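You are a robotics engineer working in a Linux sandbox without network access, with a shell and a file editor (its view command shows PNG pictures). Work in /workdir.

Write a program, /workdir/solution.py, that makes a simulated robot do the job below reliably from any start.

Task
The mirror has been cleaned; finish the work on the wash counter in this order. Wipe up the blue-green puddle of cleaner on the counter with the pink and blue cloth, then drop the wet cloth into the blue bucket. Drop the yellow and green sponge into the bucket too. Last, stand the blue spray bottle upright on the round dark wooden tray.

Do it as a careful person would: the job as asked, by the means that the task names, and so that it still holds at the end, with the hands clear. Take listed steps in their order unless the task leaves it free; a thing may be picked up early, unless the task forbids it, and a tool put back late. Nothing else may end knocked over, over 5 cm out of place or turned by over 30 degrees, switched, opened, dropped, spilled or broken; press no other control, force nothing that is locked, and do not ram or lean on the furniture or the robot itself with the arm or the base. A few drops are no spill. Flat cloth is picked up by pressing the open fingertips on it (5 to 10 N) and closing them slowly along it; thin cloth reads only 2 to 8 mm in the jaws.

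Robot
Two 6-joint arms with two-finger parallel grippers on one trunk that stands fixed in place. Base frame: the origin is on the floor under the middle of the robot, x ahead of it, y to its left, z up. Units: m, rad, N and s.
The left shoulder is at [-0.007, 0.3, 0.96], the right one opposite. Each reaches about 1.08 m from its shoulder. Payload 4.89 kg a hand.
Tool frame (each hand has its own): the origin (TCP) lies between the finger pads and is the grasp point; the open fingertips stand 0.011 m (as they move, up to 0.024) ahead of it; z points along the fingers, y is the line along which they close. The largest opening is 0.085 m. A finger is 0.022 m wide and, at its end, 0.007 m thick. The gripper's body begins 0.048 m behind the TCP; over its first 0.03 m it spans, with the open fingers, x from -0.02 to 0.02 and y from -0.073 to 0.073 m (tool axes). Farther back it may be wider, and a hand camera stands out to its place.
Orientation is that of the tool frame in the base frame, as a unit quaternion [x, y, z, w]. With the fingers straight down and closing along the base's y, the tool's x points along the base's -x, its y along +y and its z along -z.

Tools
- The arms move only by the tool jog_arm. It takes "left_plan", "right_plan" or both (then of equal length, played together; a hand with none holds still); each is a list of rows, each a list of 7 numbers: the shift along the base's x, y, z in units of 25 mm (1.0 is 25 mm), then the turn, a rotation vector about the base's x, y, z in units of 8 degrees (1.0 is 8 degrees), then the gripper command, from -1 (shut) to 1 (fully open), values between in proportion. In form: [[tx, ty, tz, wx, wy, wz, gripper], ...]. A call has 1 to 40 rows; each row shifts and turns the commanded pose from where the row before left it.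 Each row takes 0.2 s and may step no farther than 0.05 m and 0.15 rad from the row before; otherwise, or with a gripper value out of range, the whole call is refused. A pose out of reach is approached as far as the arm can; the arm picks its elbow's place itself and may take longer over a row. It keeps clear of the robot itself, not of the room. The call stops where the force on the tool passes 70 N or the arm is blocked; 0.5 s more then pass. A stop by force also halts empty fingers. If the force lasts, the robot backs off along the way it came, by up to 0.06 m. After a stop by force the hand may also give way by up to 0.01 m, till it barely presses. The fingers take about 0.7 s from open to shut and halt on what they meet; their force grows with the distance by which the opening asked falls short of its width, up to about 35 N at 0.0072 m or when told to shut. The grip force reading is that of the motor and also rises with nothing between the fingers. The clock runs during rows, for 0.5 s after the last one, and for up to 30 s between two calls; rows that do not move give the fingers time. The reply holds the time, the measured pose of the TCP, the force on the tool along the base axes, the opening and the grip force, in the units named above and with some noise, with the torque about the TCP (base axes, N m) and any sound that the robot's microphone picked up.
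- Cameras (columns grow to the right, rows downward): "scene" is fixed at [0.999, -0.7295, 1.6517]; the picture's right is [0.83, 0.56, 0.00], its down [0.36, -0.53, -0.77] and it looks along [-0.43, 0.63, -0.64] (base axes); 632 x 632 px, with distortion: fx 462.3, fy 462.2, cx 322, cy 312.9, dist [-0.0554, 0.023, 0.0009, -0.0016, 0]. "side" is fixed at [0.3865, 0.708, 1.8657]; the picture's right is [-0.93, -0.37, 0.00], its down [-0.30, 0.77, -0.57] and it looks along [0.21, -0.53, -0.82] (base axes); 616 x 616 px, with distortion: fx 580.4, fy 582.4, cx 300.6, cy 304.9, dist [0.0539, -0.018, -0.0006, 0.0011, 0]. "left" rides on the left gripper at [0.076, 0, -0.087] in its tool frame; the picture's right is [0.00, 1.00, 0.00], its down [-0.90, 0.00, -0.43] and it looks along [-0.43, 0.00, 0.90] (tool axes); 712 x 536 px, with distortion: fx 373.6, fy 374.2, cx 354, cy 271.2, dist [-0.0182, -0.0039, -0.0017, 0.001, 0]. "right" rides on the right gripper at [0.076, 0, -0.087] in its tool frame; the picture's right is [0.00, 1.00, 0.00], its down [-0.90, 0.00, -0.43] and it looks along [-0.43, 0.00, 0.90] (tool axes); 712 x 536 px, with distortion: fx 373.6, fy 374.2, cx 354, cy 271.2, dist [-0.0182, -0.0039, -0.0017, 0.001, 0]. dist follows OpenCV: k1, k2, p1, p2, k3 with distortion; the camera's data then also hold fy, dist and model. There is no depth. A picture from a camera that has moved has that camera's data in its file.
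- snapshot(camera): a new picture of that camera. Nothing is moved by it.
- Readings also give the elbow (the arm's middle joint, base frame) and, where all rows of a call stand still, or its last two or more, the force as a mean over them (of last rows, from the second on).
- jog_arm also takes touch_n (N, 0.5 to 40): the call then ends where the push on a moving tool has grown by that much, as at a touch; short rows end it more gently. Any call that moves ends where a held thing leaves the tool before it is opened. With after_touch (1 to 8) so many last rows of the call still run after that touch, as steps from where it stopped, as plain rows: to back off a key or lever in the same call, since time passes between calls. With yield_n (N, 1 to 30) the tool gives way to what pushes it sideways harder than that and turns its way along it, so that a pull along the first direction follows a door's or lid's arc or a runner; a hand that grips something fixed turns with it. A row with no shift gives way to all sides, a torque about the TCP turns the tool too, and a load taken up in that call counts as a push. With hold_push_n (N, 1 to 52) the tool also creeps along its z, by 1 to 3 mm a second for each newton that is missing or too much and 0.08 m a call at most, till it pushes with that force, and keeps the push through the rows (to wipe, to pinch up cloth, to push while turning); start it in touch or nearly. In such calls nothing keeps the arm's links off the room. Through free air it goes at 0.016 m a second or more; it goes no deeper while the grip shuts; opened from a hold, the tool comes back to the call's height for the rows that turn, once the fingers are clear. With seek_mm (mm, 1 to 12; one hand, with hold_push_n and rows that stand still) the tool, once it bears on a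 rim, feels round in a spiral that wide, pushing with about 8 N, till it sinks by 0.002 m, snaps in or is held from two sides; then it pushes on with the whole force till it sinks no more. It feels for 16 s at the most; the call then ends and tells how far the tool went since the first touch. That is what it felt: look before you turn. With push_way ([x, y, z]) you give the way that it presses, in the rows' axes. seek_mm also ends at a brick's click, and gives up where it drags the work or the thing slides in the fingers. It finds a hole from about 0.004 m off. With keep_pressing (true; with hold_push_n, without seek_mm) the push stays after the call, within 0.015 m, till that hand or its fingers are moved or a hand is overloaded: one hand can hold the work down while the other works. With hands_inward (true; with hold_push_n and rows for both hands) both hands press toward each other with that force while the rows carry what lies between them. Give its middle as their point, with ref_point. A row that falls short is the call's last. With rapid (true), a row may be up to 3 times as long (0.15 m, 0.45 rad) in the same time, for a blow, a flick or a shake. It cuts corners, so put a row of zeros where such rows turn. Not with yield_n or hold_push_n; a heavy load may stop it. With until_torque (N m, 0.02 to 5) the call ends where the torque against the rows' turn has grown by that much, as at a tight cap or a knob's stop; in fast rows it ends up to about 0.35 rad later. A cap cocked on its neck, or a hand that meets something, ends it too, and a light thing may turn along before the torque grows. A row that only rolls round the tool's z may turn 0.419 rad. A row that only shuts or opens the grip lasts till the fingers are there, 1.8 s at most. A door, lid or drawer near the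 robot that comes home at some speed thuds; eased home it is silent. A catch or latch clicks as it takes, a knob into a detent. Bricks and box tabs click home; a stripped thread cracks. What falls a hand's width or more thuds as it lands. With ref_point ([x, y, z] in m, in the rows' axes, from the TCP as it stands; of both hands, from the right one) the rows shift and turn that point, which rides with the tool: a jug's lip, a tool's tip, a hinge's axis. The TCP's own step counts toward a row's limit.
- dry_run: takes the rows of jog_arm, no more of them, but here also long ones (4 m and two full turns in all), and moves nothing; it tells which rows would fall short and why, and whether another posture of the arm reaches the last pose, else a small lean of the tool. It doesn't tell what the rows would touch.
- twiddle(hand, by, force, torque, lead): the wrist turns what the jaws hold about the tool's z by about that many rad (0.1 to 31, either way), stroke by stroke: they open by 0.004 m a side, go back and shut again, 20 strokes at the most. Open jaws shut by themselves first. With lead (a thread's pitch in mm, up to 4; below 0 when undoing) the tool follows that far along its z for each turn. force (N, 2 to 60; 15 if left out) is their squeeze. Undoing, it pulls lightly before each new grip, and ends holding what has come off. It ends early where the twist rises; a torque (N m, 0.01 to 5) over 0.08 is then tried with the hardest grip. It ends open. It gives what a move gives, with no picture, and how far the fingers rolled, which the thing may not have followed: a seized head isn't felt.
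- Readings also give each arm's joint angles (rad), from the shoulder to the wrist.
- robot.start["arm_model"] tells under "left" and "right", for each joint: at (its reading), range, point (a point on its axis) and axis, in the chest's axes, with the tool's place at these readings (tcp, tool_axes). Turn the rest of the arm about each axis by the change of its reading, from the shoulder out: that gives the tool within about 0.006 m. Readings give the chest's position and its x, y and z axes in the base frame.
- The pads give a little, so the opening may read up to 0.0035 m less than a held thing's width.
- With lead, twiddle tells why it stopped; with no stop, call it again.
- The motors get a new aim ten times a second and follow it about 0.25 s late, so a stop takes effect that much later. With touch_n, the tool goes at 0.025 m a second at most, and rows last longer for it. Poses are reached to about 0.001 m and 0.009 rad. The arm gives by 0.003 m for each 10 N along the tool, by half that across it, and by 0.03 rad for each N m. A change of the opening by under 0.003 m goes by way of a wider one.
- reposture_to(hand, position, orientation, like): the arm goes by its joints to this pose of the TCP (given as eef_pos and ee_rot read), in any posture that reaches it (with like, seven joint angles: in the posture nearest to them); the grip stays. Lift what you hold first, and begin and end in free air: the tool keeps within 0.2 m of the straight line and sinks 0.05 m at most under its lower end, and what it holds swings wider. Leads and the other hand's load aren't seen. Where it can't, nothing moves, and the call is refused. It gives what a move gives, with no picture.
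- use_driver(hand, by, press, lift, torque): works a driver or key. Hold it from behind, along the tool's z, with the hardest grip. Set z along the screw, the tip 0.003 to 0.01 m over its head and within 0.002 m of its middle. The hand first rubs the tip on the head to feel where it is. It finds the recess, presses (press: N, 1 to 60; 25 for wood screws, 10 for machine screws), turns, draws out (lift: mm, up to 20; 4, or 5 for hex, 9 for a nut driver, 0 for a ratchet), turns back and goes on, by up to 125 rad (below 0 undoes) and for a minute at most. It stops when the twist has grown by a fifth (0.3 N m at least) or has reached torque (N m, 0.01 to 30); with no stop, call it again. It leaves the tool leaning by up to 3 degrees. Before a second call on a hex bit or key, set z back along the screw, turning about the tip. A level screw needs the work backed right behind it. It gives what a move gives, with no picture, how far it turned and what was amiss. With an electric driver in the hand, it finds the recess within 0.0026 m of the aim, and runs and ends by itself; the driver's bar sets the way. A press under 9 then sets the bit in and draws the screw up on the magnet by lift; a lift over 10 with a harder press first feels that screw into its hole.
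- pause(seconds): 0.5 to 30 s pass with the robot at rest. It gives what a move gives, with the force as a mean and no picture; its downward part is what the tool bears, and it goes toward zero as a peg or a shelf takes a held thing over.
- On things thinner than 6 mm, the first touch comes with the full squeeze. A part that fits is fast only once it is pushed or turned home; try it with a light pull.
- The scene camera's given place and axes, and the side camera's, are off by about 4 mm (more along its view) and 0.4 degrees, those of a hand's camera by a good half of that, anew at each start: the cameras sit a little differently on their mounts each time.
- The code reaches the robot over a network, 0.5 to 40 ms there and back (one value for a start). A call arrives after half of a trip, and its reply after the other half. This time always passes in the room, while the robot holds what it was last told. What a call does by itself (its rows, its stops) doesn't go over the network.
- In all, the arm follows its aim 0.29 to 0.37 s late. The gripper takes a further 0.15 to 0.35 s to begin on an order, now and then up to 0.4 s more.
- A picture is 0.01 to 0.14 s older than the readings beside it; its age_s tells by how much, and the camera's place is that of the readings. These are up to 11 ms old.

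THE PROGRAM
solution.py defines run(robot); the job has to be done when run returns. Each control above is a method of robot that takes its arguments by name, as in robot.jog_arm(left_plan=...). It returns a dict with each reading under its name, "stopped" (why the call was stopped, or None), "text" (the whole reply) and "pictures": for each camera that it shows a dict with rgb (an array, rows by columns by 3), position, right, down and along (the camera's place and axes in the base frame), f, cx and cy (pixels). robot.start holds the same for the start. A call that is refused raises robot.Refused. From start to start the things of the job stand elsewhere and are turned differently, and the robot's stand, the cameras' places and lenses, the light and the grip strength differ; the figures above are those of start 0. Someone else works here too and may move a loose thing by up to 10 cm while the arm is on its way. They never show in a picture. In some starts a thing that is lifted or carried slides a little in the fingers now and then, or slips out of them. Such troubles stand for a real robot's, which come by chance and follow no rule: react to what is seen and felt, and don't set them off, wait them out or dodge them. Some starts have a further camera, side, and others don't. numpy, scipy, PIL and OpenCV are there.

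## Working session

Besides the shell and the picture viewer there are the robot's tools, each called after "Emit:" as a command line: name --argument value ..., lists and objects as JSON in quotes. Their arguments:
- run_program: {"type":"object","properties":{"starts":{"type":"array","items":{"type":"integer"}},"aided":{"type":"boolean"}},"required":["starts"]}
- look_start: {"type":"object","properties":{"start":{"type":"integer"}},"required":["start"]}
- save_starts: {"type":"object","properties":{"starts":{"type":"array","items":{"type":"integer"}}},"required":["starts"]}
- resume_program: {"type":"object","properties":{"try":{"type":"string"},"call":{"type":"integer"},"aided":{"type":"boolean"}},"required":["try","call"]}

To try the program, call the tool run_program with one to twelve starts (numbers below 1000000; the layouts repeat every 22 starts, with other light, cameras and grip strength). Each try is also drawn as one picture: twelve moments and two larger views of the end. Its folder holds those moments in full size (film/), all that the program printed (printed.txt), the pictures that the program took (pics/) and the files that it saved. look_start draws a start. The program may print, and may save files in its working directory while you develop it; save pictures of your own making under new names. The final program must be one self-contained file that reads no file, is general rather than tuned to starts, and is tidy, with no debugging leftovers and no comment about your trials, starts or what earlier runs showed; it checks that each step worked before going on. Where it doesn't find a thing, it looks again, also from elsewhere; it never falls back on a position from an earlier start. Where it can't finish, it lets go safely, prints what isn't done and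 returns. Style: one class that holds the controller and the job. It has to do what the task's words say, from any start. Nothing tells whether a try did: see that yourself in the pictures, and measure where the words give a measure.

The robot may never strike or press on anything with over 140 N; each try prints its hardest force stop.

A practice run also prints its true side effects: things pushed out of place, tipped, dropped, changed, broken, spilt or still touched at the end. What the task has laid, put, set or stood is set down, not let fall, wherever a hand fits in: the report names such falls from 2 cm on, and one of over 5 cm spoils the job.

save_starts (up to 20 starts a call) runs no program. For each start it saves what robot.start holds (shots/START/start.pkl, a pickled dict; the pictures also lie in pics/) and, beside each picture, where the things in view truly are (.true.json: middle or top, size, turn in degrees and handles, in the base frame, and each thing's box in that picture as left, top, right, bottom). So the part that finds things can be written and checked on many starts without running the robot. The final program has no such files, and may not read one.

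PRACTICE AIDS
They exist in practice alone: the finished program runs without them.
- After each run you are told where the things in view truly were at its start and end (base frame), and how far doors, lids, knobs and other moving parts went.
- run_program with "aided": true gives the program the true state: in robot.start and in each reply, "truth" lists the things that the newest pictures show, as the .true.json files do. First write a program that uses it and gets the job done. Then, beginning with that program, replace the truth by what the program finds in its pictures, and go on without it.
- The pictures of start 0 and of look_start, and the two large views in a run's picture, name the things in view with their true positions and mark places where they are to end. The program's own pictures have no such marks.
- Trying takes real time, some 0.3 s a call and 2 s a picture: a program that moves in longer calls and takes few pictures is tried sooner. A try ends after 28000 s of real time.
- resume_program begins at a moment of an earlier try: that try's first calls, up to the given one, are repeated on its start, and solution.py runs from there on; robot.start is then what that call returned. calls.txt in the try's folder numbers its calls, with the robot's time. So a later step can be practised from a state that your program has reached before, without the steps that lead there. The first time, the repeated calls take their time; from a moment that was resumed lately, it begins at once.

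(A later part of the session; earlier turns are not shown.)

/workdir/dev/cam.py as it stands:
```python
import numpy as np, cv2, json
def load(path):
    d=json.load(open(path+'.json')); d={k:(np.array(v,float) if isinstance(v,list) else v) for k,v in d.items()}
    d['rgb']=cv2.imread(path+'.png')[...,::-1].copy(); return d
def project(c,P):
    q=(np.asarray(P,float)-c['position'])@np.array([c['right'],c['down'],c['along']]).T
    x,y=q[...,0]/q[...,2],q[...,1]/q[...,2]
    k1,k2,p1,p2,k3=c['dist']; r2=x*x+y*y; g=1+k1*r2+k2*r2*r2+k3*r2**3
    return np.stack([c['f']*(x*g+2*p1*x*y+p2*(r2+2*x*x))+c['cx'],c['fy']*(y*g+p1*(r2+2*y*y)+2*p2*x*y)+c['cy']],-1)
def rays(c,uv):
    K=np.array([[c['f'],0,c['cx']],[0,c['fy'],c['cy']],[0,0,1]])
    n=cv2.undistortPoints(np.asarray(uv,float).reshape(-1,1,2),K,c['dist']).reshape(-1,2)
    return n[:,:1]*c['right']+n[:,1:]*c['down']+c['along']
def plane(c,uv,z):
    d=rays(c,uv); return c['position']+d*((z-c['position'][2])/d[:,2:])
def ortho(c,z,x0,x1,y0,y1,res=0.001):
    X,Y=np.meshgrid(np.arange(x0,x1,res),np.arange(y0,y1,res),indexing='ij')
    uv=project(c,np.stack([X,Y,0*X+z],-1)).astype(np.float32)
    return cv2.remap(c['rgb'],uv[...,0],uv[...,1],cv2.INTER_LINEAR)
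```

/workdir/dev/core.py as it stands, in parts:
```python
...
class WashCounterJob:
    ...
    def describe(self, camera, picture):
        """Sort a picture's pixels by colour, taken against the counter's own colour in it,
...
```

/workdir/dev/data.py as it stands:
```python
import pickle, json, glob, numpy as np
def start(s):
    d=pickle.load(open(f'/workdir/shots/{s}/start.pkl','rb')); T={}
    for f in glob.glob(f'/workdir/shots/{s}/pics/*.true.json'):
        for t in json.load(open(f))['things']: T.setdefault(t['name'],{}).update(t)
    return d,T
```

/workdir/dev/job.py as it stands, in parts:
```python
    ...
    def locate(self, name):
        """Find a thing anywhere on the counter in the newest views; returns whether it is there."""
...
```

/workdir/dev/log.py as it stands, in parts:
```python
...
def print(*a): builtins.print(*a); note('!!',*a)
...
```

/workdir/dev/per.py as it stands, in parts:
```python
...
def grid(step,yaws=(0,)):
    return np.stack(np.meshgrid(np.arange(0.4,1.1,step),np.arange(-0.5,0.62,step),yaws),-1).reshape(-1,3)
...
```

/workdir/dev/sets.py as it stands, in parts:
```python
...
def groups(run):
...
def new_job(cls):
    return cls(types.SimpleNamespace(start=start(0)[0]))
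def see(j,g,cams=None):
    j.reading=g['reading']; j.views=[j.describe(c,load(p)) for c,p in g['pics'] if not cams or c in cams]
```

```bash
cd /workdir; cat dev/job.py; cat dev/log.py; cat dev/t_mock.py
```

```text
    def find_cloth(self):
        """The middle of the cloth where it lies, or None."""
        cloth, other = self.level_map(["pink", "blue"], ["counter", "dark", "white"], 0.02)
        pink = self.level_map(["pink"], [], 0.02)[0] > 0.3
        for patch in self.patches(cloth - other > 0.3, 0.01):
            if patch.sum() * GRID ** 2 > 0.003 and pink[patch].mean() > 0.1:
                return self.grid[patch].mean(0) + 0.02 * UP
        return None

    def find_puddle(self):
        """Map the puddle and the bare counter round it; returns whether there is one."""
        wet, dry = self.level_map(["puddle"], ["dry"], 0.0)
        bare = (dry > 0.3) & (wet < 0.3)
        for patch in self.patches(wet - dry > 0.3, 0.008):
            border = self.grown(patch, 10) & ~self.grown(patch, 6)
            if patch.sum() * GRID ** 2 > 0.002 and bare[border].mean() > 0.5:
                self.wet, self.puddle_size = patch, patch.sum()
                self.near_puddle = self.grown(patch, 50) & ~self.grown(~bare & ~self.grown(patch, 8), 3)
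                return True
        return False

    def wet_patches(self):
        """What is still wet, as groups of points, the largest first; droplets are left out."""
        groups = [self.grid[patch & self.wet] for patch in self.patches(self.grown(self.wet, 8), GRID)]
        return sorted((group for group in groups if len(group) * GRID ** 2 > DROPLET_AREA), key=len, reverse=True)

    def locate(self, name):
        """Find a thing anywhere on the counter in the newest views; returns whether it is there."""
        if name == "puddle":
            return self.find_puddle()
        if name == "cloth":
            self.cloth = self.find_cloth()
            return self.cloth is not None
        place, match = self.fit(name)
        if match > LEAST_MATCH[name]:
            self.place[name] = place
        return match > LEAST_MATCH[name]

    def survey(self):
        """Find all that should be on the counter, looking from other places for what is missing."""
        missing = [name for name in ("bucket", "tray", "bottle", "sponge", "cloth") if name not in self.binned | {self.held}]
        missing += ["puddle"] * (self.wet is None)
        for index, (left, right) in enumerate(LOOKOUTS):
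            self.travel(left, hand="left")
            if not self.held:
                self.travel(right)
            self.look("right", "left", *self.fixed_cameras * bool(index or self.held))
            missing = [name for name in missing if not self.locate(name)]
            if not missing:
                break
        if "sponge" in missing:
            self.place.pop("sponge", None)
        if set(missing) - set(COLOURS):
            raise RuntimeError("not found: " + ", ".join(missing))

    def follow(self, target=None, close=False):
        """Look again and follow what has been moved; returns whether anything has. The target is
        measured anew and must be seen. With close, only the right hand looks, and only at it."""
        self.look("right", *(() if close else ("left", *self.fixed_cameras)))
        moved = False
        for name in self.place.keys() & {target} if close else self.place:
            place, match = self.fit(name, self.place[name])
            if match < LEAST_MATCH[name]:
                if name == target:
                    raise RuntimeError(f"the {name} is no longer where it was")
                continue
            shifted = self.apart(name, place, self.place[name]) > 0.02
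            if shifted or name == target:
                self.place[name] = place
            moved |= shifted
        if target == "cloth":
            before, self.cloth = self.cloth, self.find_cloth()
            if self.cloth is None:
                raise RuntimeError("the cloth is no longer where it was")
            moved |= np.linalg.norm(self.cloth - before) > 0.03
        return moved

    def sponge_in_fingers(self):
        self.look("right")
        view, pose = self.views[0], self.pose()
        between = pose[:3] + self.circle(0.012, 0.005, 12) @ self.tool_axes(pose[None])[0].T
        mask = view["is"]["green"] | view["is"]["yellow"]
        return self.sample(view, mask.astype(np.float32), between[None]).mean() > 0.3

    def seen_in_bucket(self, name):
        """Whether the right hand, above the bucket, sees the thing down in it and not higher up."""
        self.look("right")
        view, place = self.views[0], self.place["bucket"][None]
        bottom = self.outline(view, self.placed(np.vstack([self.circle(0.1, 0), self.circle(0.115, 0.11)]), place)[0])
        rim = self.outline(view, self.placed(self.circle(BUCKET_RIM_RADIUS - 0.015, BUCKET_HEIGHT), place)[0])
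        down = self.colour_mask(view, COLOURS[name]) & bottom & rim
        up = self.colour_mask(view, ["pink"] if name == "cloth" else COLOURS[name]) & rim & ~bottom
        return down.sum() > 200 and up.sum() < 2000

    # ------------------------------------------------------------------ choosing postures

    def best_posture(self, make, ranges, cost=None, touching=(), enough=0.03):
        """Search numbers in these ranges for those whose hand poses, make(numbers), keep the arm
        clear at the least cost and with the least turning and leaning. Returns those poses."""
        (low, high), now = np.transpose(ranges), self.pose()
        numbers = self.rng.uniform(low, high, (1500, len(low)))
        for round_ in range(8):
            poses = make(numbers)
            gap = self.clearance(poses, touching).min(1)
            turning = np.linalg.norm(poses[:, 0, 3:] - now[3:], axis=1)
            price = (0.025 * (poses[:, 0, 4:] ** 2).sum(1) + 0.003 * turning + 0.01 * np.minimum(turning, 0.4)
                     + (cost(numbers, poses) if cost else 0) - np.minimum(gap, enough) - 3 * np.minimum(gap - 0.015, 0))
            order = np.argsort(price)
            best, best_gap = poses[order[0]], gap[order[0]]
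            kept = numbers[order[:12 if round_ < 2 else 4]]
            nearby = np.repeat(kept, 40, axis=0)
            nearby += self.rng.normal(size=nearby.shape) * (high - low) * 0.08 * 0.65 ** round_
            numbers = np.vstack([kept, np.clip(nearby, low, high)])
        if best_gap < 0.002:
            raise RuntimeError("there is no room for the arm")
        return best

    @staticmethod
    def at(positions, angles):
        """For each set of angles, the hand poses at its row of positions."""
        return np.concatenate([positions, np.repeat(angles[:, None], positions.shape[1], 1)], 2)

    def approach_line(self, poses, backs, ups=0.0):
        """For each pose, those that stand back from it along the fingers and above it."""
        along = self.tool_axes(poses)[:, None, :, 2]
        return self.at(poses[:, None, :3] - np.c_[backs] * along + np.outer(ups, UP), poses[:, 3:])

    def grasps_across(self, name, height, angles):
        """Grasps of a thing across its narrow side, turned as near to these angles as that allows."""
        x, y, turn = self.place[name]
        poses = np.c_[np.tile([x, y, COUNTER_Z + height], (len(angles), 1)), angles]
        poses[:, 3] = turn + np.pi * np.round((poses[:, 3] - turn) / np.pi)
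        return poses

    def raised(self, height):
        return self.pose() + np.r_[height * UP, 0, 0, 0]

    def arrive(self, plan, target=None):
        """Go to the first pose of a plan and look, till everything has stayed where it was seen."""
        for _ in range(4):
            poses = plan()
            self.travel(poses[0])
            if not self.follow(target):
                return plan() if target else poses
        raise RuntimeError("things keep moving")

    def close_in(self, plan, target, touching):
        """Bring the open fingers to the plan's second pose and take a close look at the target."""
        self.travel(self.arrive(plan, target)[1], touching)
        if self.follow(target, close=True):
            raise RuntimeError(f"the {target} has been moved")
        poses = plan()
        self.travel(poses[1], touching)
        return poses

    def reach_round(self, plan, target, touching):
        """Put the open fingers round the target, at the plan's third pose."""
        poses = self.close_in(plan, target, touching)
        if self.feel_towards(poses[2], force=4) or self.follow(target, close=True):
            self.jog(self.rows(poses[1:2], step=0.015))
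            raise RuntimeError(f"the {target} is not between the fingers")
        return poses

    # ------------------------------------------------------------------ the cloth and the puddle

    def take_cloth(self):
        touching = ("counter", "tray")

        def make(angles):
            pinches = np.c_[np.tile(self.cloth, (len(angles), 1)), angles, np.zeros(len(angles))]
            return self.approach_line(pinches, (0.1, 0, 0), (0.05, 0.05, 0))

        poses = self.close_in(lambda: self.best_posture(make, [TURNS, (-0.95, 0.95)], None, touching), "cloth", touching)
        if not self.feel_towards(poses[2] - np.r_[0.02 * UP, 0, 0, 0], force=4):
            raise RuntimeError("the fingers did not meet the cloth")
        self.set_opening(0, 10, hold_push_n=6, push_way=[0, 0, -1])
        self.held, self.load = "cloth", CLOTH_BALLS
        self.jog(self.rows([self.raised(0.05), poses[0]], step=0.02))

    def spiral(self, wet):
        """A path that circles a wet patch and winds in to its middle, so that the liquid which the
        cloth pushes before it is wiped over again. It keeps a little off the things nearby."""
        middle = wet[:, :2].mean(0)
        axes = np.linalg.svd(wet[:, :2] - middle, full_matrices=False)[2]
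        local = (wet[:, :2] - middle) @ axes.T
        angles = np.linspace(0, 4 * np.pi, 17)
        winding = np.interp(angles, [0, 2.25 * np.pi, 3 * np.pi, 4 * np.pi], [1, 0.95, 0.5, 0.1])
        radii = np.maximum(0.45 * np.ptp(local, axis=0), 0.011)
        path = (local.max(0) + local.min(0)) / 2 + winding[:, None] * radii * np.c_[np.cos(angles), np.sin(angles)]
        shifts = np.vstack([self.circle(radius, 0, 24) for radius in np.arange(0, 0.06, 0.005)])
        spots = np.c_[middle + path @ axes, np.full(len(path), COUNTER_Z + 0.028)][:, None] + shifts
        gaps = [gap for name, gap in self.distances(spots).items() if name in self.place]
        return spots[np.arange(len(spots)), np.minimum(np.min(gaps, 0), 0.028).argmax(1)]

    def wipe(self, wet):
        def plan():
            path = self.spiral(wet)
            path = np.vstack([path[0] + 0.08 * UP, path])

            def make(numbers):
                """Where the arm has no room, the path may be shifted and drawn in towards its end.
                The cloth bears on the counter ahead of leaning fingers."""
                ahead = 0.035 * self.tool_axes(np.c_[np.zeros((len(numbers), 3)), numbers[:, :3]])[:, :2, 2]
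                spots = np.tile(path, (len(numbers), 1, 1))
                spots[..., :2] += (numbers[:, 3:5] - ahead)[:, None] + numbers[:, 5, None, None] * (path[-1] - path)[:, :2]
                return self.at(spots, numbers[:, :3])

            self.load = CLOTH_BALLS * [1, 1, 0.5, 0.1]
            try:
                return self.best_posture(
                    make, [TURNS, (-0.95, 0.95), (-0.95, 0.95), (-0.03, 0.03), (-0.03, 0.03), (0, 0.6)],
                    lambda numbers, _: 1.5 * np.hypot(*numbers[:, 3:5].T) + 0.06 * numbers[:, 5], ("counter",), 0.025)
            finally:
                self.load = CLOTH_BALLS

        poses = self.arrive(plan)
        self.jog(self.rows([poses[1] + np.r_[0.035 * UP, 0, 0, 0]], step=0.02))
        if not self.feel_towards(poses[1] - np.r_[0.025 * UP, 0, 0, 0]):
            raise RuntimeError("the cloth did not meet the counter")
        poses[:, 2] = self.pose()[2]
        self.jog(self.rows(poses[2:], step=0.009), hold_push_n=5, push_way=[0, 0, -1])
        self.jog(self.rows([self.raised(0.075)], step=0.02))

    def inspect_counter(self):
        """Hold the cloth out of the left hand's sight, towards the tray, and see what is still wet.
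        What is hidden counts as it was."""
        now, left = self.pose(), self.pose("left")
        eye = left[:3] + self.tool_axes(left[None])[0] @ CAMERA_PLACE
        area = self.grid[self.grown(self.wet, 20)]
        sights = self.unit(area[::len(area) // 30 + 1] - eye)

        def make(numbers):
            towards_tray = numbers[:, :1] * (self.place["tray"][:2] - now[:2])
            return (now + np.c_[towards_tray, numbers[:, 1:]])[:, None]

        def cost(_, poses):
            centres, radii, *_ = self.body("right", poses[:, 0])
            squares = ((centres - eye) ** 2).sum(-1)[..., None] - ((centres - eye) @ sights.T) ** 2
            return 0.15 * (squares < (radii[:, None] + 0.02) ** 2).any(1).mean(1) + 0.08 * self.length(poses[:, 0] - now)

        self.travel(self.best_posture(make, [(0, 1), (0.03, 0.35), (-1, 1), (-0.6, 0.6), (-0.6, 0.6)], cost, (), 0.04)[0])
        self.follow()
        wet, dry = self.level_map(["wet"], ["dry"], 0.0)
        self.wet = self.near_puddle & ((wet - dry > 0.3) | self.wet & (wet + dry < 0.1))

    def wipe_up(self):
        self.travel(LEFT_WATCH, hand="left")
        for _ in range(WIPING_ROUNDS):
            patches = self.wet_patches()
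            if not patches:
                return
            if not self.held:
                if self.cloth is None:
                    raise RuntimeError("the cloth is not found")
                self.take_cloth()
            for patch in patches[:4]:
                self.wipe(patch)
            self.inspect_counter()
        if self.wet.sum() > 0.05 * self.puddle_size:
            raise RuntimeError("the counter is still wet")

    # ------------------------------------------------------------------ the bucket

    def take_sponge(self):
        touching = ("counter", "sponge")

        def plan():
            return self.best_posture(
                lambda angles: self.approach_line(self.grasps_across("sponge", 0.026, angles), (0.14, 0.055, 0)),
                [TURNS, (-0.95, 0.95), (-0.2, 0.2)], lambda angles, _: 0.3 * angles[:, 2] ** 2, touching)

        poses = self.reach_round(plan, "sponge", touching)
        for width in np.arange(0.049, 0.015, -0.007):
            self.set_opening(width)
            if self.reading["right_gripper_width"] > width + 0.0015:
                break
        self.jog(self.rows([self.raised(0.015), poses[1] + np.r_[0.015 * UP, 0, 0, 0]], step=0.015))
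        if not self.sponge_in_fingers():
            raise RuntimeError("the sponge is not in the fingers")
        self.held, self.load = "sponge", SPONGE_BALLS
        del self.place["sponge"]

    def bucket_poses(self):
        """A pose above the bucket from which the hand's camera sees into it, and one below that,
        as low as the arm has room for, with the load in the middle of the opening."""
        middle, rim = np.r_[self.place["bucket"][:2], COUNTER_Z], COUNTER_Z + BUCKET_HEIGHT

        def make(numbers):
            low = np.c_[np.tile(middle[:2], (len(numbers), 1)), numbers]
            low[:, :2] -= 0.02 * self.tool_axes(low)[:, :2, 2]
            high = low.copy()
            high[:, 2] = rim + 0.115
            return np.stack([high, low], 1)

        def cost(numbers, poses):
            axes = self.tool_axes(poses[:, 0])
            sight = self.unit(middle - poses[:, 0, :3] - axes @ CAMERA_PLACE)
            off_centre = np.arccos(np.clip((sight * (axes @ CAMERA_ALONG)).sum(1), -1, 1))
            return 0.25 * numbers[:, 0] + 0.1 * np.maximum(off_centre - 0.4, 0)

        return self.best_posture(make, [(rim - 0.08, rim + 0.07), TURNS, (-1.15, 1.15), (-1.15, 1.15)], cost, (), 0.025)

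    def put_in_bucket(self, name):
        self.travel(LEFT_ASIDE, hand="left")
        if not self.held and name == "sponge" and "sponge" in self.place:
            self.take_sponge()
        elif not self.held and name == "cloth" and self.cloth is not None:
            self.take_cloth()
        poses = self.arrive(self.bucket_poses, "bucket")
        self.travel(poses[0])
        for shake in range(3):
            if shake or self.held:
                self.jog(self.rows(poses[1:], step=0.025, touching=()))
                if shake:
                    self.set_opening(0)
                self.release()
                self.jog(self.rows(poses[:1], step=0.025))
            if self.seen_in_bucket(name):
                self.binned.add(name)
                return
        raise RuntimeError(f"the {name} is not in the bucket")

    # ------------------------------------------------------------------ the bottle

    def bottle_on_tray(self):
        return np.linalg.norm(self.place["bottle"][:2] - self.place["tray"][:2]) < 0.035

    def take_bottle(self):
        """Grip the spray's head by its flat sides, clear of the trigger, at a lean of the hand that
        also reaches the tray."""
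        def make(numbers):
            grasps = self.grasps_across("bottle", HEAD_GRASP_HEIGHT, numbers[:, :3])
            ends = grasps.copy()
            ends[:, :2] = self.place["tray"][:2]
            ends[:, 3] += numbers[:, 3]
            return np.concatenate([self.approach_line(grasps, (0.14, 0.055, 0)),
                                   self.approach_line(ends, (0.08, 0, 0), (0, 0, CARRY_HEIGHT))], 1)

        def plan():
            return self.best_posture(make, [TURNS, (-0.65, 0.65), (0, 0), (-2.5, 2.5)],
                                     lambda numbers, _: 0.003 * abs(numbers[:, 3]), ("bottle",))

        self.reach_round(plan, "bottle", ("bottle",))
        self.set_opening(0, 5)
        if not 0.018 < self.reading["right_gripper_width"] < 0.03:
            self.release()
            raise RuntimeError("the fingers did not close on the spray's head")
        self.held = "bottle"
        del self.place["bottle"]
        self.jog(self.rows([self.raised(CARRY_HEIGHT)], step=0.015))

    def stand_bottle(self):
        self.travel(LEFT_WATCH, hand="left")
        if not self.held:
            if self.bottle_on_tray():
                return
            self.take_bottle()

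        def make(numbers):
            ends = np.tile(self.pose(), (len(numbers), 1))
            ends[:, :2] = self.place["tray"][:2] + numbers[:, :2]
            ends[:, 3] += numbers[:, 2]
            return self.approach_line(ends, (0, 0), (0, -CARRY_HEIGHT))

        for _ in range(4):
            end = self.best_posture(make, [(-0.02, 0.02), (-0.02, 0.02), (-2.5, 2.5)],
                                    lambda numbers, _: 1.5 * np.hypot(*numbers[:, :2].T))[0]
            self.jog(self.rows([end], step=0.025, touching=()))
            if not self.follow("tray"):
                break
        else:
            raise RuntimeError("the tray keeps moving")
        if not self.feel_towards(self.raised(-CARRY_HEIGHT - 0.01)):
            raise RuntimeError("the spray did not meet the tray")
        self.release(5)
        self.place["bottle"] = self.pose()[[0, 1, 3]]
        self.jog(self.rows(self.approach_line(self.pose()[None], (0.09,))[0], step=0.02))
        self.survey()
        if not self.bottle_on_tray():
            raise RuntimeError("the spray does not stand on the tray")

    # ------------------------------------------------------------------ the whole job

    def recover(self):
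        """After a mishap, find out what the hand still holds, and draw an empty hand back."""
        if self.held == "sponge" and not self.sponge_in_fingers():
            self.held, self.load = None, self.load[:0]
        if not self.held:
            touching = ("counter", *self.place)
            back = self.approach_line(self.pose()[None], (0.06,), (0.01,))[0]
            if self.pose()[2] < COUNTER_Z + 0.35 and self.clearance(back, touching)[0] > 0.005:
                self.jog(self.rows(back, step=0.02))
            self.travel(RIGHT_WATCH)
            self.release()

    def persist(self, title, step):
        """Try a step till it has worked, taking stock anew after each mishap."""
        for attempt in range(ATTEMPTS):
            try:
                if attempt:
                    self.recover()
                if attempt or not self.place:
                    self.survey()
                step()
                return True
            except (RuntimeError, self.robot.Refused) as mishap:
                print(f"While trying to {title}: {mishap}")
        return False

    def let_go(self):
        """Lower what the hand holds as far as there is room, open the fingers and draw back."""
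        if self.held:
            below = self.approach_line(self.pose()[None], np.zeros(60), -0.01 * np.arange(60))[0]
            free = (self.clearance(below, ("counter", "tray")) > 0) & (below[:, 2] > COUNTER_Z + 0.02)
            self.feel_towards(below[max(free.argmin() - 1, 0)])
            self.release(5)
        self.recover()

    def run(self):
        steps = [("wipe up the puddle", self.wipe_up),
                 ("drop the cloth into the bucket", lambda: self.put_in_bucket("cloth")),
                 ("drop the sponge into the bucket", lambda: self.put_in_bucket("sponge")),
                 ("stand the spray on the tray", self.stand_bottle)]
        while steps and self.persist(*steps[0]):
            steps.pop(0)
        if not steps:
            print("The job is done.")
            return
        print("Not done: " + "; ".join(title for title, _ in steps))
        try:
            self.let_go()
        except (RuntimeError, self.robot.Refused) as mishap:
            print(f"While letting go: {mishap}")


def run(robot):
    WashCounterJob(robot).run()


import time, pickle, sys, traceback, builtins
np.set_printoptions(precision=3, suppress=True, linewidth=200)
_log=None
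def note(*a):
    global _log
    _log=_log or open('log.txt','w'); builtins.print(*a,file=_log,flush=True)
def print(*a): builtins.print(*a); note('!!',*a)
class Logged:
    def __init__(s, r): s.r=r; s.start=r.start; s.Refused=r.Refused; s.n=0; s.known={}; s.last=r.start
    def __getattr__(s, name):
        def call(**k):
            t=time.time(); st=getattr(s.r,name)(**k); s.n+=1
            if name=='snapshot':
                pickle.dump({a:b for a,b in s.last.items() if a not in('pictures','arm_model')}, open(f"reading_{s.n:03d}.pkl",'wb'))
                for th in st.get('truth') or []:
                    if th['name'] not in('cleaning cloth','bucket','sponge','glass cleaner spray','round tray') or th['name']=='round tray' and 'top' not in th: continue
                    c=np.array(th.get('centre',th.get('top')))
                    if th['name'] not in s.known or np.linalg.norm(c-s.known[th['name']])>0.002:
                        s.known[th['name']]=c; note(f"  TRUE#{s.n} {th['name']} {c} yaw {th.get('yaw')} tilt {th.get('tilt')}")
            elif 'clock' in st:
                s.last=st
                h='left' if 'left_plan' in k and 'right_plan' not in k else 'right'
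                o={a:b for a,b in k.items() if 'plan' not in a and a!='push_way'}
                ex=[l for l in st['text'].split('\n') if not l.startswith(('left','right','chest','clock','stopped in'))]
                note(f"#{s.n} {h[0]}{len(k.get(h+'_plan',[]))} t={st['clock']} ({time.time()-t:.0f}s) {st[h+'_eef_pos']} F={st[h+'_wrist_force']} T={st[h+'_wrist_torque']} w={st[h+'_gripper_width']}/{st[h+'_gripper_force']} {o or ''} {(st['stopped'] or '')[:160]} {ex or ''}")
            return st
        return call
def spy(name,show):
    f=getattr(WashCounterJob,name)
    def g(self,*a,**k):
        r=f(self,*a,**k); note('   ',show(self,a,r)); return r
    setattr(WashCounterJob,name,g)
spy('fit',lambda j,a,r:f"{a[0]} {r[0]} {r[1]:.2f}")
spy('best_posture',lambda j,a,r:f"posture {r[-1]} {j.clearance(r,a[3] if len(a)>3 else ()).min():.3f}")
spy('find_cloth',lambda j,a,r:f"cloth {r}")
spy('spiral',lambda j,a,r:f"path {r[:,:2].round(3).tolist()}")
spy('wet_patches',lambda j,a,r:f"wet left {j.wet.sum()} {[(len(p),p.mean(0)[:2].round(3).tolist()) for p in r]}")
spy('seen_in_bucket',lambda j,a,r:f"in bucket {a[0]} {r}")
spy('sponge_in_fingers',lambda j,a,r:f"sponge in fingers {r}")
def run(robot):
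    WashCounterJob(Logged(robot)).run()
from mock import *
import types
S=types.ModuleType('S'); exec(open('/workdir/dev/core.py').read()+open('/workdir/dev/job.py').read(),S.__dict__)
class J(S.WashCounterJob):
    gaps=None
    def look(s,*c): pass
    def fit(s,name,near=None):
        w=s.robot.w
        return (w[name].copy(),0.9) if name in w else (np.zeros(3),0)
    def find_cloth(s): return np.r_[s.robot.w['cloth'][:2],0.82] if 'cloth' in s.robot.w else None
    def level_map(s,*a):
        m=np.zeros(s.grid.shape[:2]); ij=np.round((s.robot.wet[:,:2]-s.grid[0,0,:2])/0.002).astype(int); m[ij[:,1],ij[:,0]]=1
        return m,1-m
    def sponge_in_fingers(s): return s.robot.held=='sponge'
    def seen_in_bucket(s,n): return n+'_in' in s.robot.w
    def best_posture(s,*a):
        r=super().best_posture(*a); g=int(1000*s.clearance(r,a[3] if len(a)>3 else ()).min()); who=sys._getframe(1).f_code.co_qualname.split('.')[1]
        s.gaps.setdefault(who,[]).append(g); s.poses.append((who,r[-1].round(2).tolist(),g)); return r
if __name__=='__main__':
  for n in map(int,sys.argv[1:] or range(22)):
    f=Fake(n); j=J(f); j.gaps={}; j.poses=[]; f.job=j; out=io.StringIO(); t=time.time()
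    with contextlib.redirect_stdout(out): j.run()
    open(f'/tmp/mock{n}.txt','w').write('\n'.join(map(str,j.poses)))
    print(n,'sim %.0f cloth %.0f cpu %.0f'%(f.t,f.tc,time.time()-t),' '.join(f"{k[:9]} {min(v)}" for k,v in j.gaps.items()),'wipes',len(j.gaps.get('wipe',[])),out.getvalue().replace('\n','|')[:300])
```

```bash
cd /workdir; sed -i 's/np.c_\[backs\] \* along/np.reshape(backs, (-1, 1)) * along/' dev/job.py; sed -n 288,312p dev/core.py; cat dev/mock.py; nproc; cd dev; (timeout 550 python3 t_mock.py 0 1 2 3 4 5 6 7 8 9 10 > /tmp/m1.txt 2>&1 & timeout 550 python3 t_mock.py 11 12 13 14 15 16 17 18 19 20 21 > /tmp/m2.txt 2>&1; wait); cat /tmp/m1.txt /tmp/m2.txt
```

```text
    def release(self, steps=1):
        self.held, self.load = None, self.load[:0]
        self.set_opening(WIDEST, steps)

    # ------------------------------------------------------------------ pictures

    @staticmethod
    def rays(view, pixels):
        lens = np.array([[view["f"], 0, view["cx"]], [0, view["fy"], view["cy"]], [0, 0, 1]])
        flat = cv2.undistortPoints(pixels.reshape(-1, 1, 2).astype(float), lens, view["dist"])
        flat = flat.reshape(pixels.shape)
        return flat[..., :1] * view["right"] + flat[..., 1:] * view["down"] + view["along"]

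    @staticmethod
    def project(view, points):
        """The columns and rows at which points appear."""
        q = (points - view["position"]) @ np.array([view["right"], view["down"], view["along"]]).T
        depth = np.maximum(q[..., 2], 1e-3)
        x, y = np.clip(q[..., 0] / depth, -1.3, 1.3), np.clip(q[..., 1] / depth, -1.3, 1.3)
        k1, k2, p1, p2, k3 = view["dist"]
        r2 = x * x + y * y
        gain = 1 + r2 * (k1 + r2 * (k2 + r2 * k3))
        u = view["f"] * (x * gain + 2 * p1 * x * y + p2 * (r2 + 2 * x * x)) + view["cx"]
        v = view["fy"] * (y * gain + 2 * p2 * x * y + p1 * (r2 + 2 * y * y)) + view["cy"]
"""kinematic stand-in for the robot, with perception replaced by the truth"""
import sys,pickle,copy,time,io,contextlib; sys.path.insert(0,'/workdir/dev'); sys.path.insert(0,'/workdir')
import numpy as np
from scipy.spatial.transform import Rotation as R
from data import start
W=pickle.load(open('/workdir/dev/worlds.pkl','rb'))
class Fake:
    class Refused(Exception): pass
    def __init__(s,n):
        s.start=start(n)[0]; s.r={k:copy.deepcopy(v) for k,v in s.start.items() if k!='pictures'}; s.w=copy.deepcopy(W[n]); s.t=0; s.tc=0; s.held=None; s.log=[]; s.job=None; s.wet=s.w['puddle']
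        s.w['cloth']=np.r_[s.w['cloth']['centre'][:2],0]; s.w['bucket']=np.r_[s.w['bucket'],0]; s.w['tray']=np.r_[s.w['tray'],0]
        s.r['stopped']=None; s.r['text']=''
    def jog_arm(s,left_plan=None,right_plan=None,**o):
        h='left' if left_plan else 'right'; rows=np.array(left_plan or right_plan); j=s.job; s.r=dict(s.r); j.reading=s.r; s.r['stopped']=None
        assert len(rows)<=40 and (np.linalg.norm(rows[:,:3],axis=1)*0.025<=0.05).all() and (np.linalg.norm(rows[:,3:6],axis=1)*np.radians(8)<=0.15).all()
        t0=s.t
        for row in rows:
            s.r[h+'_eef_pos']=np.array(s.r[h+'_eef_pos'])+row[:3]*0.025
            s.r[h+'_ee_rot']=(R.from_rotvec(row[3:6]*np.radians(8))*R.from_quat(s.r[h+'_ee_rot'])).as_quat()
            p=j.pose(h); s.r[h+'_joint angles']=[p[3]*(1 if h=='right' else -1),0,0,0,0,0,0]
            s.t+=max(0.2,np.linalg.norm(row[:3])*('touch_n' in o))
            s.log.append((h,p,j.clearance(p[None],('counter','tray') if s.held in(None,'cloth') else ('counter','tray','bottle'),h)[0],s.held))
            if h=='right':
                if row[6]<0.17 and s.held is None:
                    d={'':9,**{k:np.linalg.norm(p[:3]-np.r_[s.w[k][:2],z]) for k,z in(('cloth',0.825),('sponge',0.825),('bottle',1.056)) if k in s.w}}
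                    k=min(d,key=d.get)
                    if d[k]<0.03 and (k=='sponge' or row[6]<-0.9): s.held=k; s.yaw0=s.w[k][2]-p[3]; del s.w[k]; s.r['right_gripper_width']={'cloth':0.0095,'sponge':0.052,'bottle':0.024}[k]
                if row[6]>0.2 and s.held:
                    if s.held=='bottle': s.w['bottle']=np.r_[p[:2],p[3]+s.yaw0]
                    else: s.w[s.held+'_in']=True
                    s.held=None
                if s.held is None: s.r['right_gripper_width']=(row[6]+1)*0.0425
                if 'hold_push_n' in o and s.held=='cloth': s.wet=s.wet[np.linalg.norm(s.wet[:,:2]-p[:2]-0.035*j.tool_axes(p[None])[0,:2,2],axis=1)>0.03]
                floor={'cloth':0.835,'bottle':1.061}.get(s.held,0.824 if 'cloth' in s.w and np.linalg.norm(p[:2]-s.w['cloth'][:2])<0.05 else 0)
                if 'touch_n' in o and p[2]<floor and row[2]<0: s.r['stopped']='the force on the tool changed by as much as was asked'; break
        s.t+=0.5
        if s.held=='cloth': s.tc+=s.t-t0
        s.r['right_wrist_force']=[0,0,-5*(s.held=='bottle')]
        return s.r
    def pause(s,seconds): return s.r
2
0 sim 108 cloth 36 cpu 13 take_clot 32 wipe 14 inspect_c 70 bucket_po 25 take_spon 30 take_bott 30 stand_bot 30 wipes 1 The job is done.|
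1 sim 105 cloth 36 cpu 15 take_clot 30 wipe 25 inspect_c 46 bucket_po 24 take_spon 34 take_bott 30 stand_bot 30 wipes 1 The job is done.|
2 sim 113 cloth 36 cpu 14 take_clot 29 wipe 25 inspect_c 53 bucket_po 15 take_spon 30 take_bott 30 stand_bot 31 wipes 1 The job is done.|
3 sim 104 cloth 36 cpu 13 take_clot 30 wipe 18 inspect_c 56 bucket_po 24 take_spon 34 take_bott 30 stand_bot 30 wipes 1 The job is done.|
4 sim 111 cloth 39 cpu 17 take_clot 30 wipe 24 inspect_c 40 bucket_po 24 take_spon 17 take_bott 30 stand_bot 30 wipes 1 The job is done.|
5 sim 121 cloth 41 cpu 18 take_clot 24 wipe 15 inspect_c 40 bucket_po 25 take_spon 29 take_bott 30 stand_bot 31 wipes 1 The job is done.|
6 sim 110 cloth 38 cpu 19 take_clot 29 wipe 25 inspect_c 60 bucket_po 25 take_spon 29 take_bott 30 stand_bot 30 wipes 1 The job is done.|
7 sim 102 cloth 34 cpu 22 take_clot 30 wipe 24 inspect_c 40 bucket_po 15 take_spon 34 take_bott 30 stand_bot 32 wipes 1 The job is done.|
8 sim 106 cloth 37 cpu 21 take_clot 30 wipe 22 inspect_c 40 bucket_po 15 take_spon 30 take_bott 30 stand_bot 32 wipes 1 The job is done.|
9 sim 113 cloth 36 cpu 21 take_clot 16 wipe 20 inspect_c 81 bucket_po 24 take_spon 22 take_bott 30 stand_bot 31 wipes 1 The job is done.|
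10 sim 110 cloth 37 cpu 20 take_clot 24 wipe 17 inspect_c 85 bucket_po 15 take_spon 34 take_bott 30 stand_bot 30 wipes 1 The job is done.|
11 sim 107 cloth 36 cpu 13 take_clot 29 wipe 25 inspect_c 73 bucket_po 15 take_spon 34 take_bott 30 stand_bot 31 wipes 1 The job is done.|
12 sim 111 cloth 38 cpu 16 take_clot 28 wipe 21 inspect_c 47 bucket_po 15 take_spon 34 take_bott 30 stand_bot 31 wipes 1 The job is done.|
13 sim 132 cloth 65 cpu 21 take_clot 29 wipe 17 inspect_c 39 bucket_po 14 take_spon 34 take_bott 30 stand_bot 59 wipes 3 The job is done.|
14 sim 109 cloth 37 cpu 16 take_clot 29 wipe 28 inspect_c 48 bucket_po 15 take_spon 17 take_bott 30 stand_bot 69 wipes 1 The job is done.|
15 sim 109 cloth 38 cpu 17 take_clot 30 wipe 21 inspect_c 40 bucket_po 24 take_spon 34 take_bott 30 stand_bot 30 wipes 1 The job is done.|
16 sim 111 cloth 38 cpu 18 take_clot 31 wipe 24 inspect_c 87 bucket_po 24 take_spon 9 take_bott 30 stand_bot 38 wipes 1 The job is done.|
17 sim 112 cloth 38 cpu 24 take_clot 29 wipe 27 inspect_c 40 bucket_po 25 take_spon 32 take_bott 30 stand_bot 36 wipes 1 The job is done.|
18 sim 108 cloth 36 cpu 19 take_clot 30 wipe 22 inspect_c 61 bucket_po 24 take_spon 29 take_bott 30 stand_bot 29 wipes 1 The job is done.|
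19 sim 113 cloth 37 cpu 21 take_clot 27 wipe 25 inspect_c 41 bucket_po 19 take_spon 29 take_bott 30 stand_bot 58 wipes 1 The job is done.|
20 sim 108 cloth 36 cpu 22 take_clot 30 wipe 24 inspect_c 39 bucket_po 24 take_spon 28 take_bott 30 stand_bot 31 wipes 1 The job is done.|
21 sim 108 cloth 36 cpu 20 take_clot 29 wipe 25 inspect_c 40 bucket_po 24 take_spon 34 take_bott 30 stand_bot 32 wipes 1 The job is done.|
```

```bash
cd /workdir; cat dev/sets.py dev/t_per.py dev/data.py dev/t_track.py dev/lg.sh dev/mont.py; ls runs | tr '\n' ' '; ls runs/008_start13 runs/008_start13/pics | head -60; cat shots/0/pics/*scene*.true.json | head -c 2500
```

```text
"""groups of pictures taken at one pose in a logged run, with the readings and the truth"""
import sys,glob,pickle,re,types,os; sys.path.insert(0,'/workdir/dev')
import numpy as np
from cam import load
from data import start
def groups(run):
    d='/workdir/runs/'+run; R=sorted(glob.glob(d+'/reading_*.pkl')); P=[p for p in sorted(glob.glob(d+'/pics/*.png')) if '/000_' not in p]
    assert len(R)==len(P),(len(R),len(P))
    log=open(d+'/log.txt' if os.path.exists(d+'/log.txt') else d+'/printed.txt').read()
    TR=[(int(n),name,np.array(c.split(),float),y) for n,name,c,y in re.findall(r'TRUE#(\d+) ([a-z ]+) \[([^]]*)\] yaw (\S+)',log)]
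    out=[]; last=None
    for r,p in zip(R,P):
        n=int(r[-7:-4]); rd=pickle.load(open(r,'rb'))
        if last is None or n!=last+1: out.append(dict(n=n,reading=rd,pics=[]))
        out[-1]['pics'].append((p[:-4].split('_')[-1],p[:-4])); last=n
        out[-1]['truth']={name:np.r_[c,np.radians(float(y)) if y!='None' else 0] for m,name,c,y in TR if m<=n}
    return out
def new_job(cls):
    return cls(types.SimpleNamespace(start=start(0)[0]))
def see(j,g,cams=None):
    j.reading=g['reading']; j.views=[j.describe(c,load(p)) for c,p in g['pics'] if not cams or c in cams]
import sys,time,pickle,glob,types; sys.path.insert(0,'dev')
from core import *; from data import *
np.set_printoptions(precision=3,suppress=True,linewidth=170)
def test(s,d,T,cams,st):
    j=WashCounterJob(types.SimpleNamespace(start=st)); j.reading=d; t0=time.time()
    j.views=[j.describe(c,d['pictures'][c]) for c in cams]
    tb=T['glass cleaner spray']; c=np.array(T['sponge']['corners']); e=c[1]-c[0] if np.linalg.norm(c[1]-c[0])>np.linalg.norm(c[2]-c[1]) else c[2]-c[1]
    w=lambda a,p=360:round((a+p/2)%p-p/2); o='%2d '%s; bad=False
    for n,tr,yaw,per in(('bottle',tb['centre'],tb['yaw'],360),('bucket',T['bucket']['centre'],0,1),('tray',T['round tray']['top'],0,1),('sponge',T['sponge']['centre'],np.degrees(np.arctan2(e[1],e[0])),180)):
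        b,q=j.fit(n); er=(b[:2]-tr[:2])*1000; ey=w(np.degrees(b[2])-yaw,per); o+='| %s %3d %3d %3d %.2f '%(n[:3],*er,ey,q)
        bad|=np.hypot(*er)>12 or abs(ey)>8 or q<0.68
    return o+'%.1fs'%(time.time()-t0),bad
for s in (0,7,13,19):
    st,T=start(s); from base import tool; d={**st,**pickle.load(open(f'runs/006_start{s}/survey.pkl','rb')),'left_eef_pos':[0.43,0.25,1.42],'left_ee_rot':tool(-20,8,-20).as_quat(),'right_eef_pos':[0.49,-0.17,1.42],'right_ee_rot':tool(0,10,0).as_quat()}; print(test(s,d,T,('right','left'),st)[0])
for s in range(40):
    d,T=start(s); o,bad=test(s,d,T,sys.argv[1:],d)
    if bad: print(o)
import pickle, json, glob, numpy as np
def start(s):
    d=pickle.load(open(f'/workdir/shots/{s}/start.pkl','rb')); T={}
    for f in glob.glob(f'/workdir/shots/{s}/pics/*.true.json'):
        for t in json.load(open(f))['things']: T.setdefault(t['name'],{}).update(t)
    return d,T
from sets import *
from core import *
np.set_printoptions(precision=2,suppress=True,linewidth=170)
name=sys.argv[1]; key={'bottle':'glass cleaner spray','tray':'round tray'}.get(name,name)
for run in sys.argv[2:]:
    j=new_job(WashCounterJob); before=None
    for g in groups(run):
        see(j,g); t=g['truth'][key]
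        if abs(t[2]-{'bottle':0.937,'sponge':0.816}.get(name,t[2]))>0.01: before=None; continue
        p,m=j.fit(name,before); before=p if before is None else before
        print(run[4:],g['n'],'+'.join(c[:2] for c,_ in g['pics']).ljust(11),np.round((p[:2]-t[:2])*1000).astype(int),'%4d'%np.degrees((p[2]-t[3]+np.pi)%(2*np.pi)-np.pi),'%.2f'%m)
#!/bin/bash
f=runs/$1/log.txt; [ -f $f ] || f=runs/$1/printed.txt
grep -v "round tray\|^$\|sachet\|amenity\|towel\|^    \(tray\|bucket\)" $f | sed 's/stopped in row \([0-9]*\) (right hand): the force on the tool changed.*/TOUCH \1/; s/ T=\[[^]]*\]//; s/yaw None tilt None//; s/stopped in row//' | cut -c1-200 | sed -n "${2:-1},${3:-999}p"
import sys, cv2, numpy as np
def mont(files,out,cols,size=None,labels=None):
    ims=[]
    for i,f in enumerate(files):
        im=cv2.imread(f) if isinstance(f,str) else f
        if size: im=cv2.resize(im,size,interpolation=cv2.INTER_AREA)
        im=im.copy()
        if labels: cv2.putText(im,str(labels[i]),(4,18),0,0.6,(0,255,255),2)
        ims.append(im)
    while len(ims)%cols: ims.append(np.zeros_like(ims[0]))
    cv2.imwrite(out,np.vstack([np.hstack(ims[i:i+cols]) for i in range(0,len(ims),cols)]))
003_start0 004_start0 005_start5 006_start0 006_start13 006_start19 006_start7 007_start15 007_start9 008_start1 008_start13 008_start15 008_start16 008_start2 008_start9 runs/008_start13:
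calls.txt
film
film.png
pics
printed.txt
reading_003.pkl
reading_004.pkl
reading_006.pkl
reading_007.pkl
reading_008.pkl
reading_019.pkl
reading_020.pkl
reading_021.pkl
reading_022.pkl
reading_029.pkl
reading_030.pkl
reading_031.pkl
reading_032.pkl
reading_039.pkl
reading_040.pkl
reading_041.pkl
reading_042.pkl
reading_045.pkl
reading_046.pkl
reading_050.pkl
reading_051.pkl
reading_052.pkl
reading_053.pkl
reading_055.pkl
reading_056.pkl
reading_058.pkl
reading_060.pkl
reading_065.pkl
reading_066.pkl
reading_070.pkl
reading_071.pkl
reading_072.pkl
reading_073.pkl
reading_076.pkl
reading_077.pkl
reading_079.pkl
reading_081.pkl
reading_084.pkl
reading_085.pkl
reading_086.pkl
reading_088.pkl
reading_089.pkl
reading_090.pkl
reading_094.pkl
reading_095.pkl
reading_096.pkl
solution.py

runs/008_start13/pics:
000_left.json
000_left.png
000_right.json
000_right.png
000_scene.json
{"time_s": 0.0, "things": [{"name": "cleaning cloth", "centre": [0.92, -0.19, 0.817], "corners": [[0.986, -0.23, 0.81], [1.0, -0.134, 0.807], [0.821, -0.157, 0.813], [0.897, -0.256, 0.821]], "top_z": 0.834, "box": [397, 442, 487, 515]}, {"name": "bucket", "centre": [0.65, 0.365, 0.932], "size": [0.28, 0.276, 0.265], "yaw": -62.0, "tilt": 0, "foot_top_z": [0.8, 1.065], "box": [388, 197, 498, 320]}, {"name": "sponge", "centre": [0.552, -0.361, 0.816], "corners": [[0.583, -0.405, 0.817], [0.581, -0.315, 0.829], [0.521, -0.317, 0.803], [0.523, -0.407, 0.803]], "top_z": 0.832, "box": [214, 425, 266, 477]}, {"name": "glass cleaner spray", "centre": [0.562, -0.243, 0.935], "size": [0.111, 0.058, 0.27], "yaw": -6.0, "tilt": 0, "foot_top_z": [0.8, 1.07], "box": [249, 319, 300, 434]}, {"name": "round tray", "top": [0.92, -0.196, 0.805], "size": [0.17, 0.17], "yaw": -177.0}, {"name": "glass cleaner spray trigger",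 "centre": [0.525, -0.239, 1.025], "handles": [[0.518, -0.238, 1.02]], "moves": "turns", "axis": [-0.11, -0.99, 0.0], "pivot": [0.529, -0.239, 1.048], "now": -0.0, "shut_open": [0.0, 20.0], "box": [256, 336, 263, 350]}, {"name": "bucket handle", "centre": [0.533, 0.302, 1.038], "handles": [[0.522, 0.296, 1.037]], "moves": "turns", "axis": [0.48, -0.88, 0.0], "pivot": [0.65, 0.365, 1.045], "now": 93.0, "shut_open": [93.0, -93.0], "box": [382, 215, 446, 256]}]}
```

```bash
cd /workdir; cat > dev/full.py <<'E'
import types
S=types.ModuleType('S'); exec(compile(open('/workdir/dev/core.py').read()+open('/workdir/dev/job.py').read(),'S','exec'),S.__dict__)
E
cat > dev/t_pud.py <<'E'
from sets import *
from full import S
np.set_printoptions(precision=3,suppress=True,linewidth=170)
W=pickle.load(open('/workdir/dev/worlds.pkl','rb'))
def test(label,j,s):
    o=label
    for n in ('bucket','tray','bottle','sponge','cloth','puddle'):
        if not j.locate(n): o+=' MISS-'+n
    w=W[s%22]
    if j.cloth is not None: o+=' cloth %s'%np.round((j.cloth[:2]-w['cloth']['centre'][:2])*1000).astype(int)
    if j.wet is not None: o+=' puddle %d %s near %d'%(j.wet.sum(),np.round((j.grid[j.wet].mean(0)-w['puddle'].mean(0))[:2]*1000).astype(int),j.near_puddle.sum())
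    print(o,flush=True)
for run in sys.argv[2:]:
    if run.isdigit():
        s=int(run); d,T=start(s); j=S.WashCounterJob(types.SimpleNamespace(start=d)); j.views=[j.describe(c,d['pictures'][c]) for c in sys.argv[1].split(',') if c in d['pictures']]
    else:
        s=int(run.split('start')[1]); j=new_job(S.WashCounterJob); see(j,groups(run)[0])
    test(run,j,s)
E
cd dev; (python3 t_pud.py right,left 008_start1 008_start13 008_start15 008_start16 008_start2 008_start9 $(seq 0 16) > /tmp/a.txt 2>&1 & python3 t_pud.py right,left $(seq 17 39) > /tmp/b.txt 2>&1; wait); cat /tmp/a.txt /tmp/b.txt
```

```text
008_start1 cloth [-3 -2] puddle 1970 [-1 -1] near 15760
008_start13 cloth [1 1] puddle 1948 [0 0] near 14162
008_start15 cloth [-7  4] puddle 1875 [-1  2] near 14227
008_start16 cloth [-8 -1] puddle 1910 [1 0] near 16622
008_start2 cloth [-6  0] puddle 1934 [0 0] near 17997
008_start9 cloth [-3  2] puddle 1940 [1 0] near 15280
0 cloth [5 8] puddle 1958 [0 0] near 15868
1 cloth [ 7 26] puddle 1973 [0 0] near 15479
2 cloth [ 4 37] puddle 1947 [ 0 -1] near 18041
3 cloth [-15  13] puddle 2024 [0 0] near 15332
4 cloth [-8 -6] puddle 1956 [0 0] near 15330
5 cloth [ 5 11] puddle 1997 [0 0] near 16738
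6 cloth [-1 16] puddle 1987 [0 0] near 16223
7 cloth [10 15] puddle 1939 [0 0] near 14326
8 cloth [-4  6] puddle 1950 [0 0] near 15242
9 cloth [-3  1] puddle 1930 [1 0] near 15229
10 cloth [ 6 20] puddle 1989 [-1  2] near 16226
11 cloth [ 9 24] puddle 1977 [0 0] near 17410
12 cloth [-4 11] puddle 1962 [0 0] near 16597
13 cloth [ 9 51] puddle 1967 [0 1] near 13993
14 cloth [-9 12] puddle 1941 [0 0] near 16770
15 cloth [-4  2] puddle 1734 [-2  7] near 12853
16 cloth [-9 -4] puddle 1929 [-1  1] near 16426
17 cloth [ 4 34] puddle 1998 [0 0] near 16200
18 cloth [-22   1] puddle 2010 [0 0] near 15699
19 cloth [-3 -2] puddle 2012 [1 0] near 18170
20 cloth [-5  3] puddle 1933 [0 1] near 14008
21 cloth [ 2 17] puddle 2034 [0 0] near 15714
22 cloth [10  6] puddle 1989 [2 0] near 16929
23 cloth [ 4 32] puddle 2005 [0 5] near 15254
24 cloth [-2 11] puddle 1982 [ 0 -4] near 17760
25 cloth [-8 20] puddle 2010 [0 2] near 15392
26 cloth [-6  1] puddle 1979 [1 1] near 16237
27 cloth [-13   0] puddle 1959 [-8 -1] near 16727
28 cloth [-11   4] puddle 1931 [-3 -3] near 15946
29 cloth [-16 -33] puddle 1853 [-1  4] near 13555
30 cloth [ 2 26] puddle 1986 [5 2] near 14483
31 cloth [ 4 -2] puddle 2012 [ 3 -3] near 15433
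32 cloth [-4 10] puddle 1954 [-6 -2] near 16112
33 cloth [0 3] puddle 2043 [ 0 -3] near 16773
34 cloth [-1  1] puddle 1937 [ 1 -3] near 16486
35 cloth [1 8] puddle 2041 [-4  3] near 14031
36 cloth [ 6 -6] puddle 2053 [ 4 -2] near 16411
37 cloth [7 7] puddle 1854 [5 4] near 12826
38 cloth [ -5 -17] puddle 1941 [0 7] near 15803
39 cloth [-1 54] puddle 1868 [-1 -2] near 15961
```

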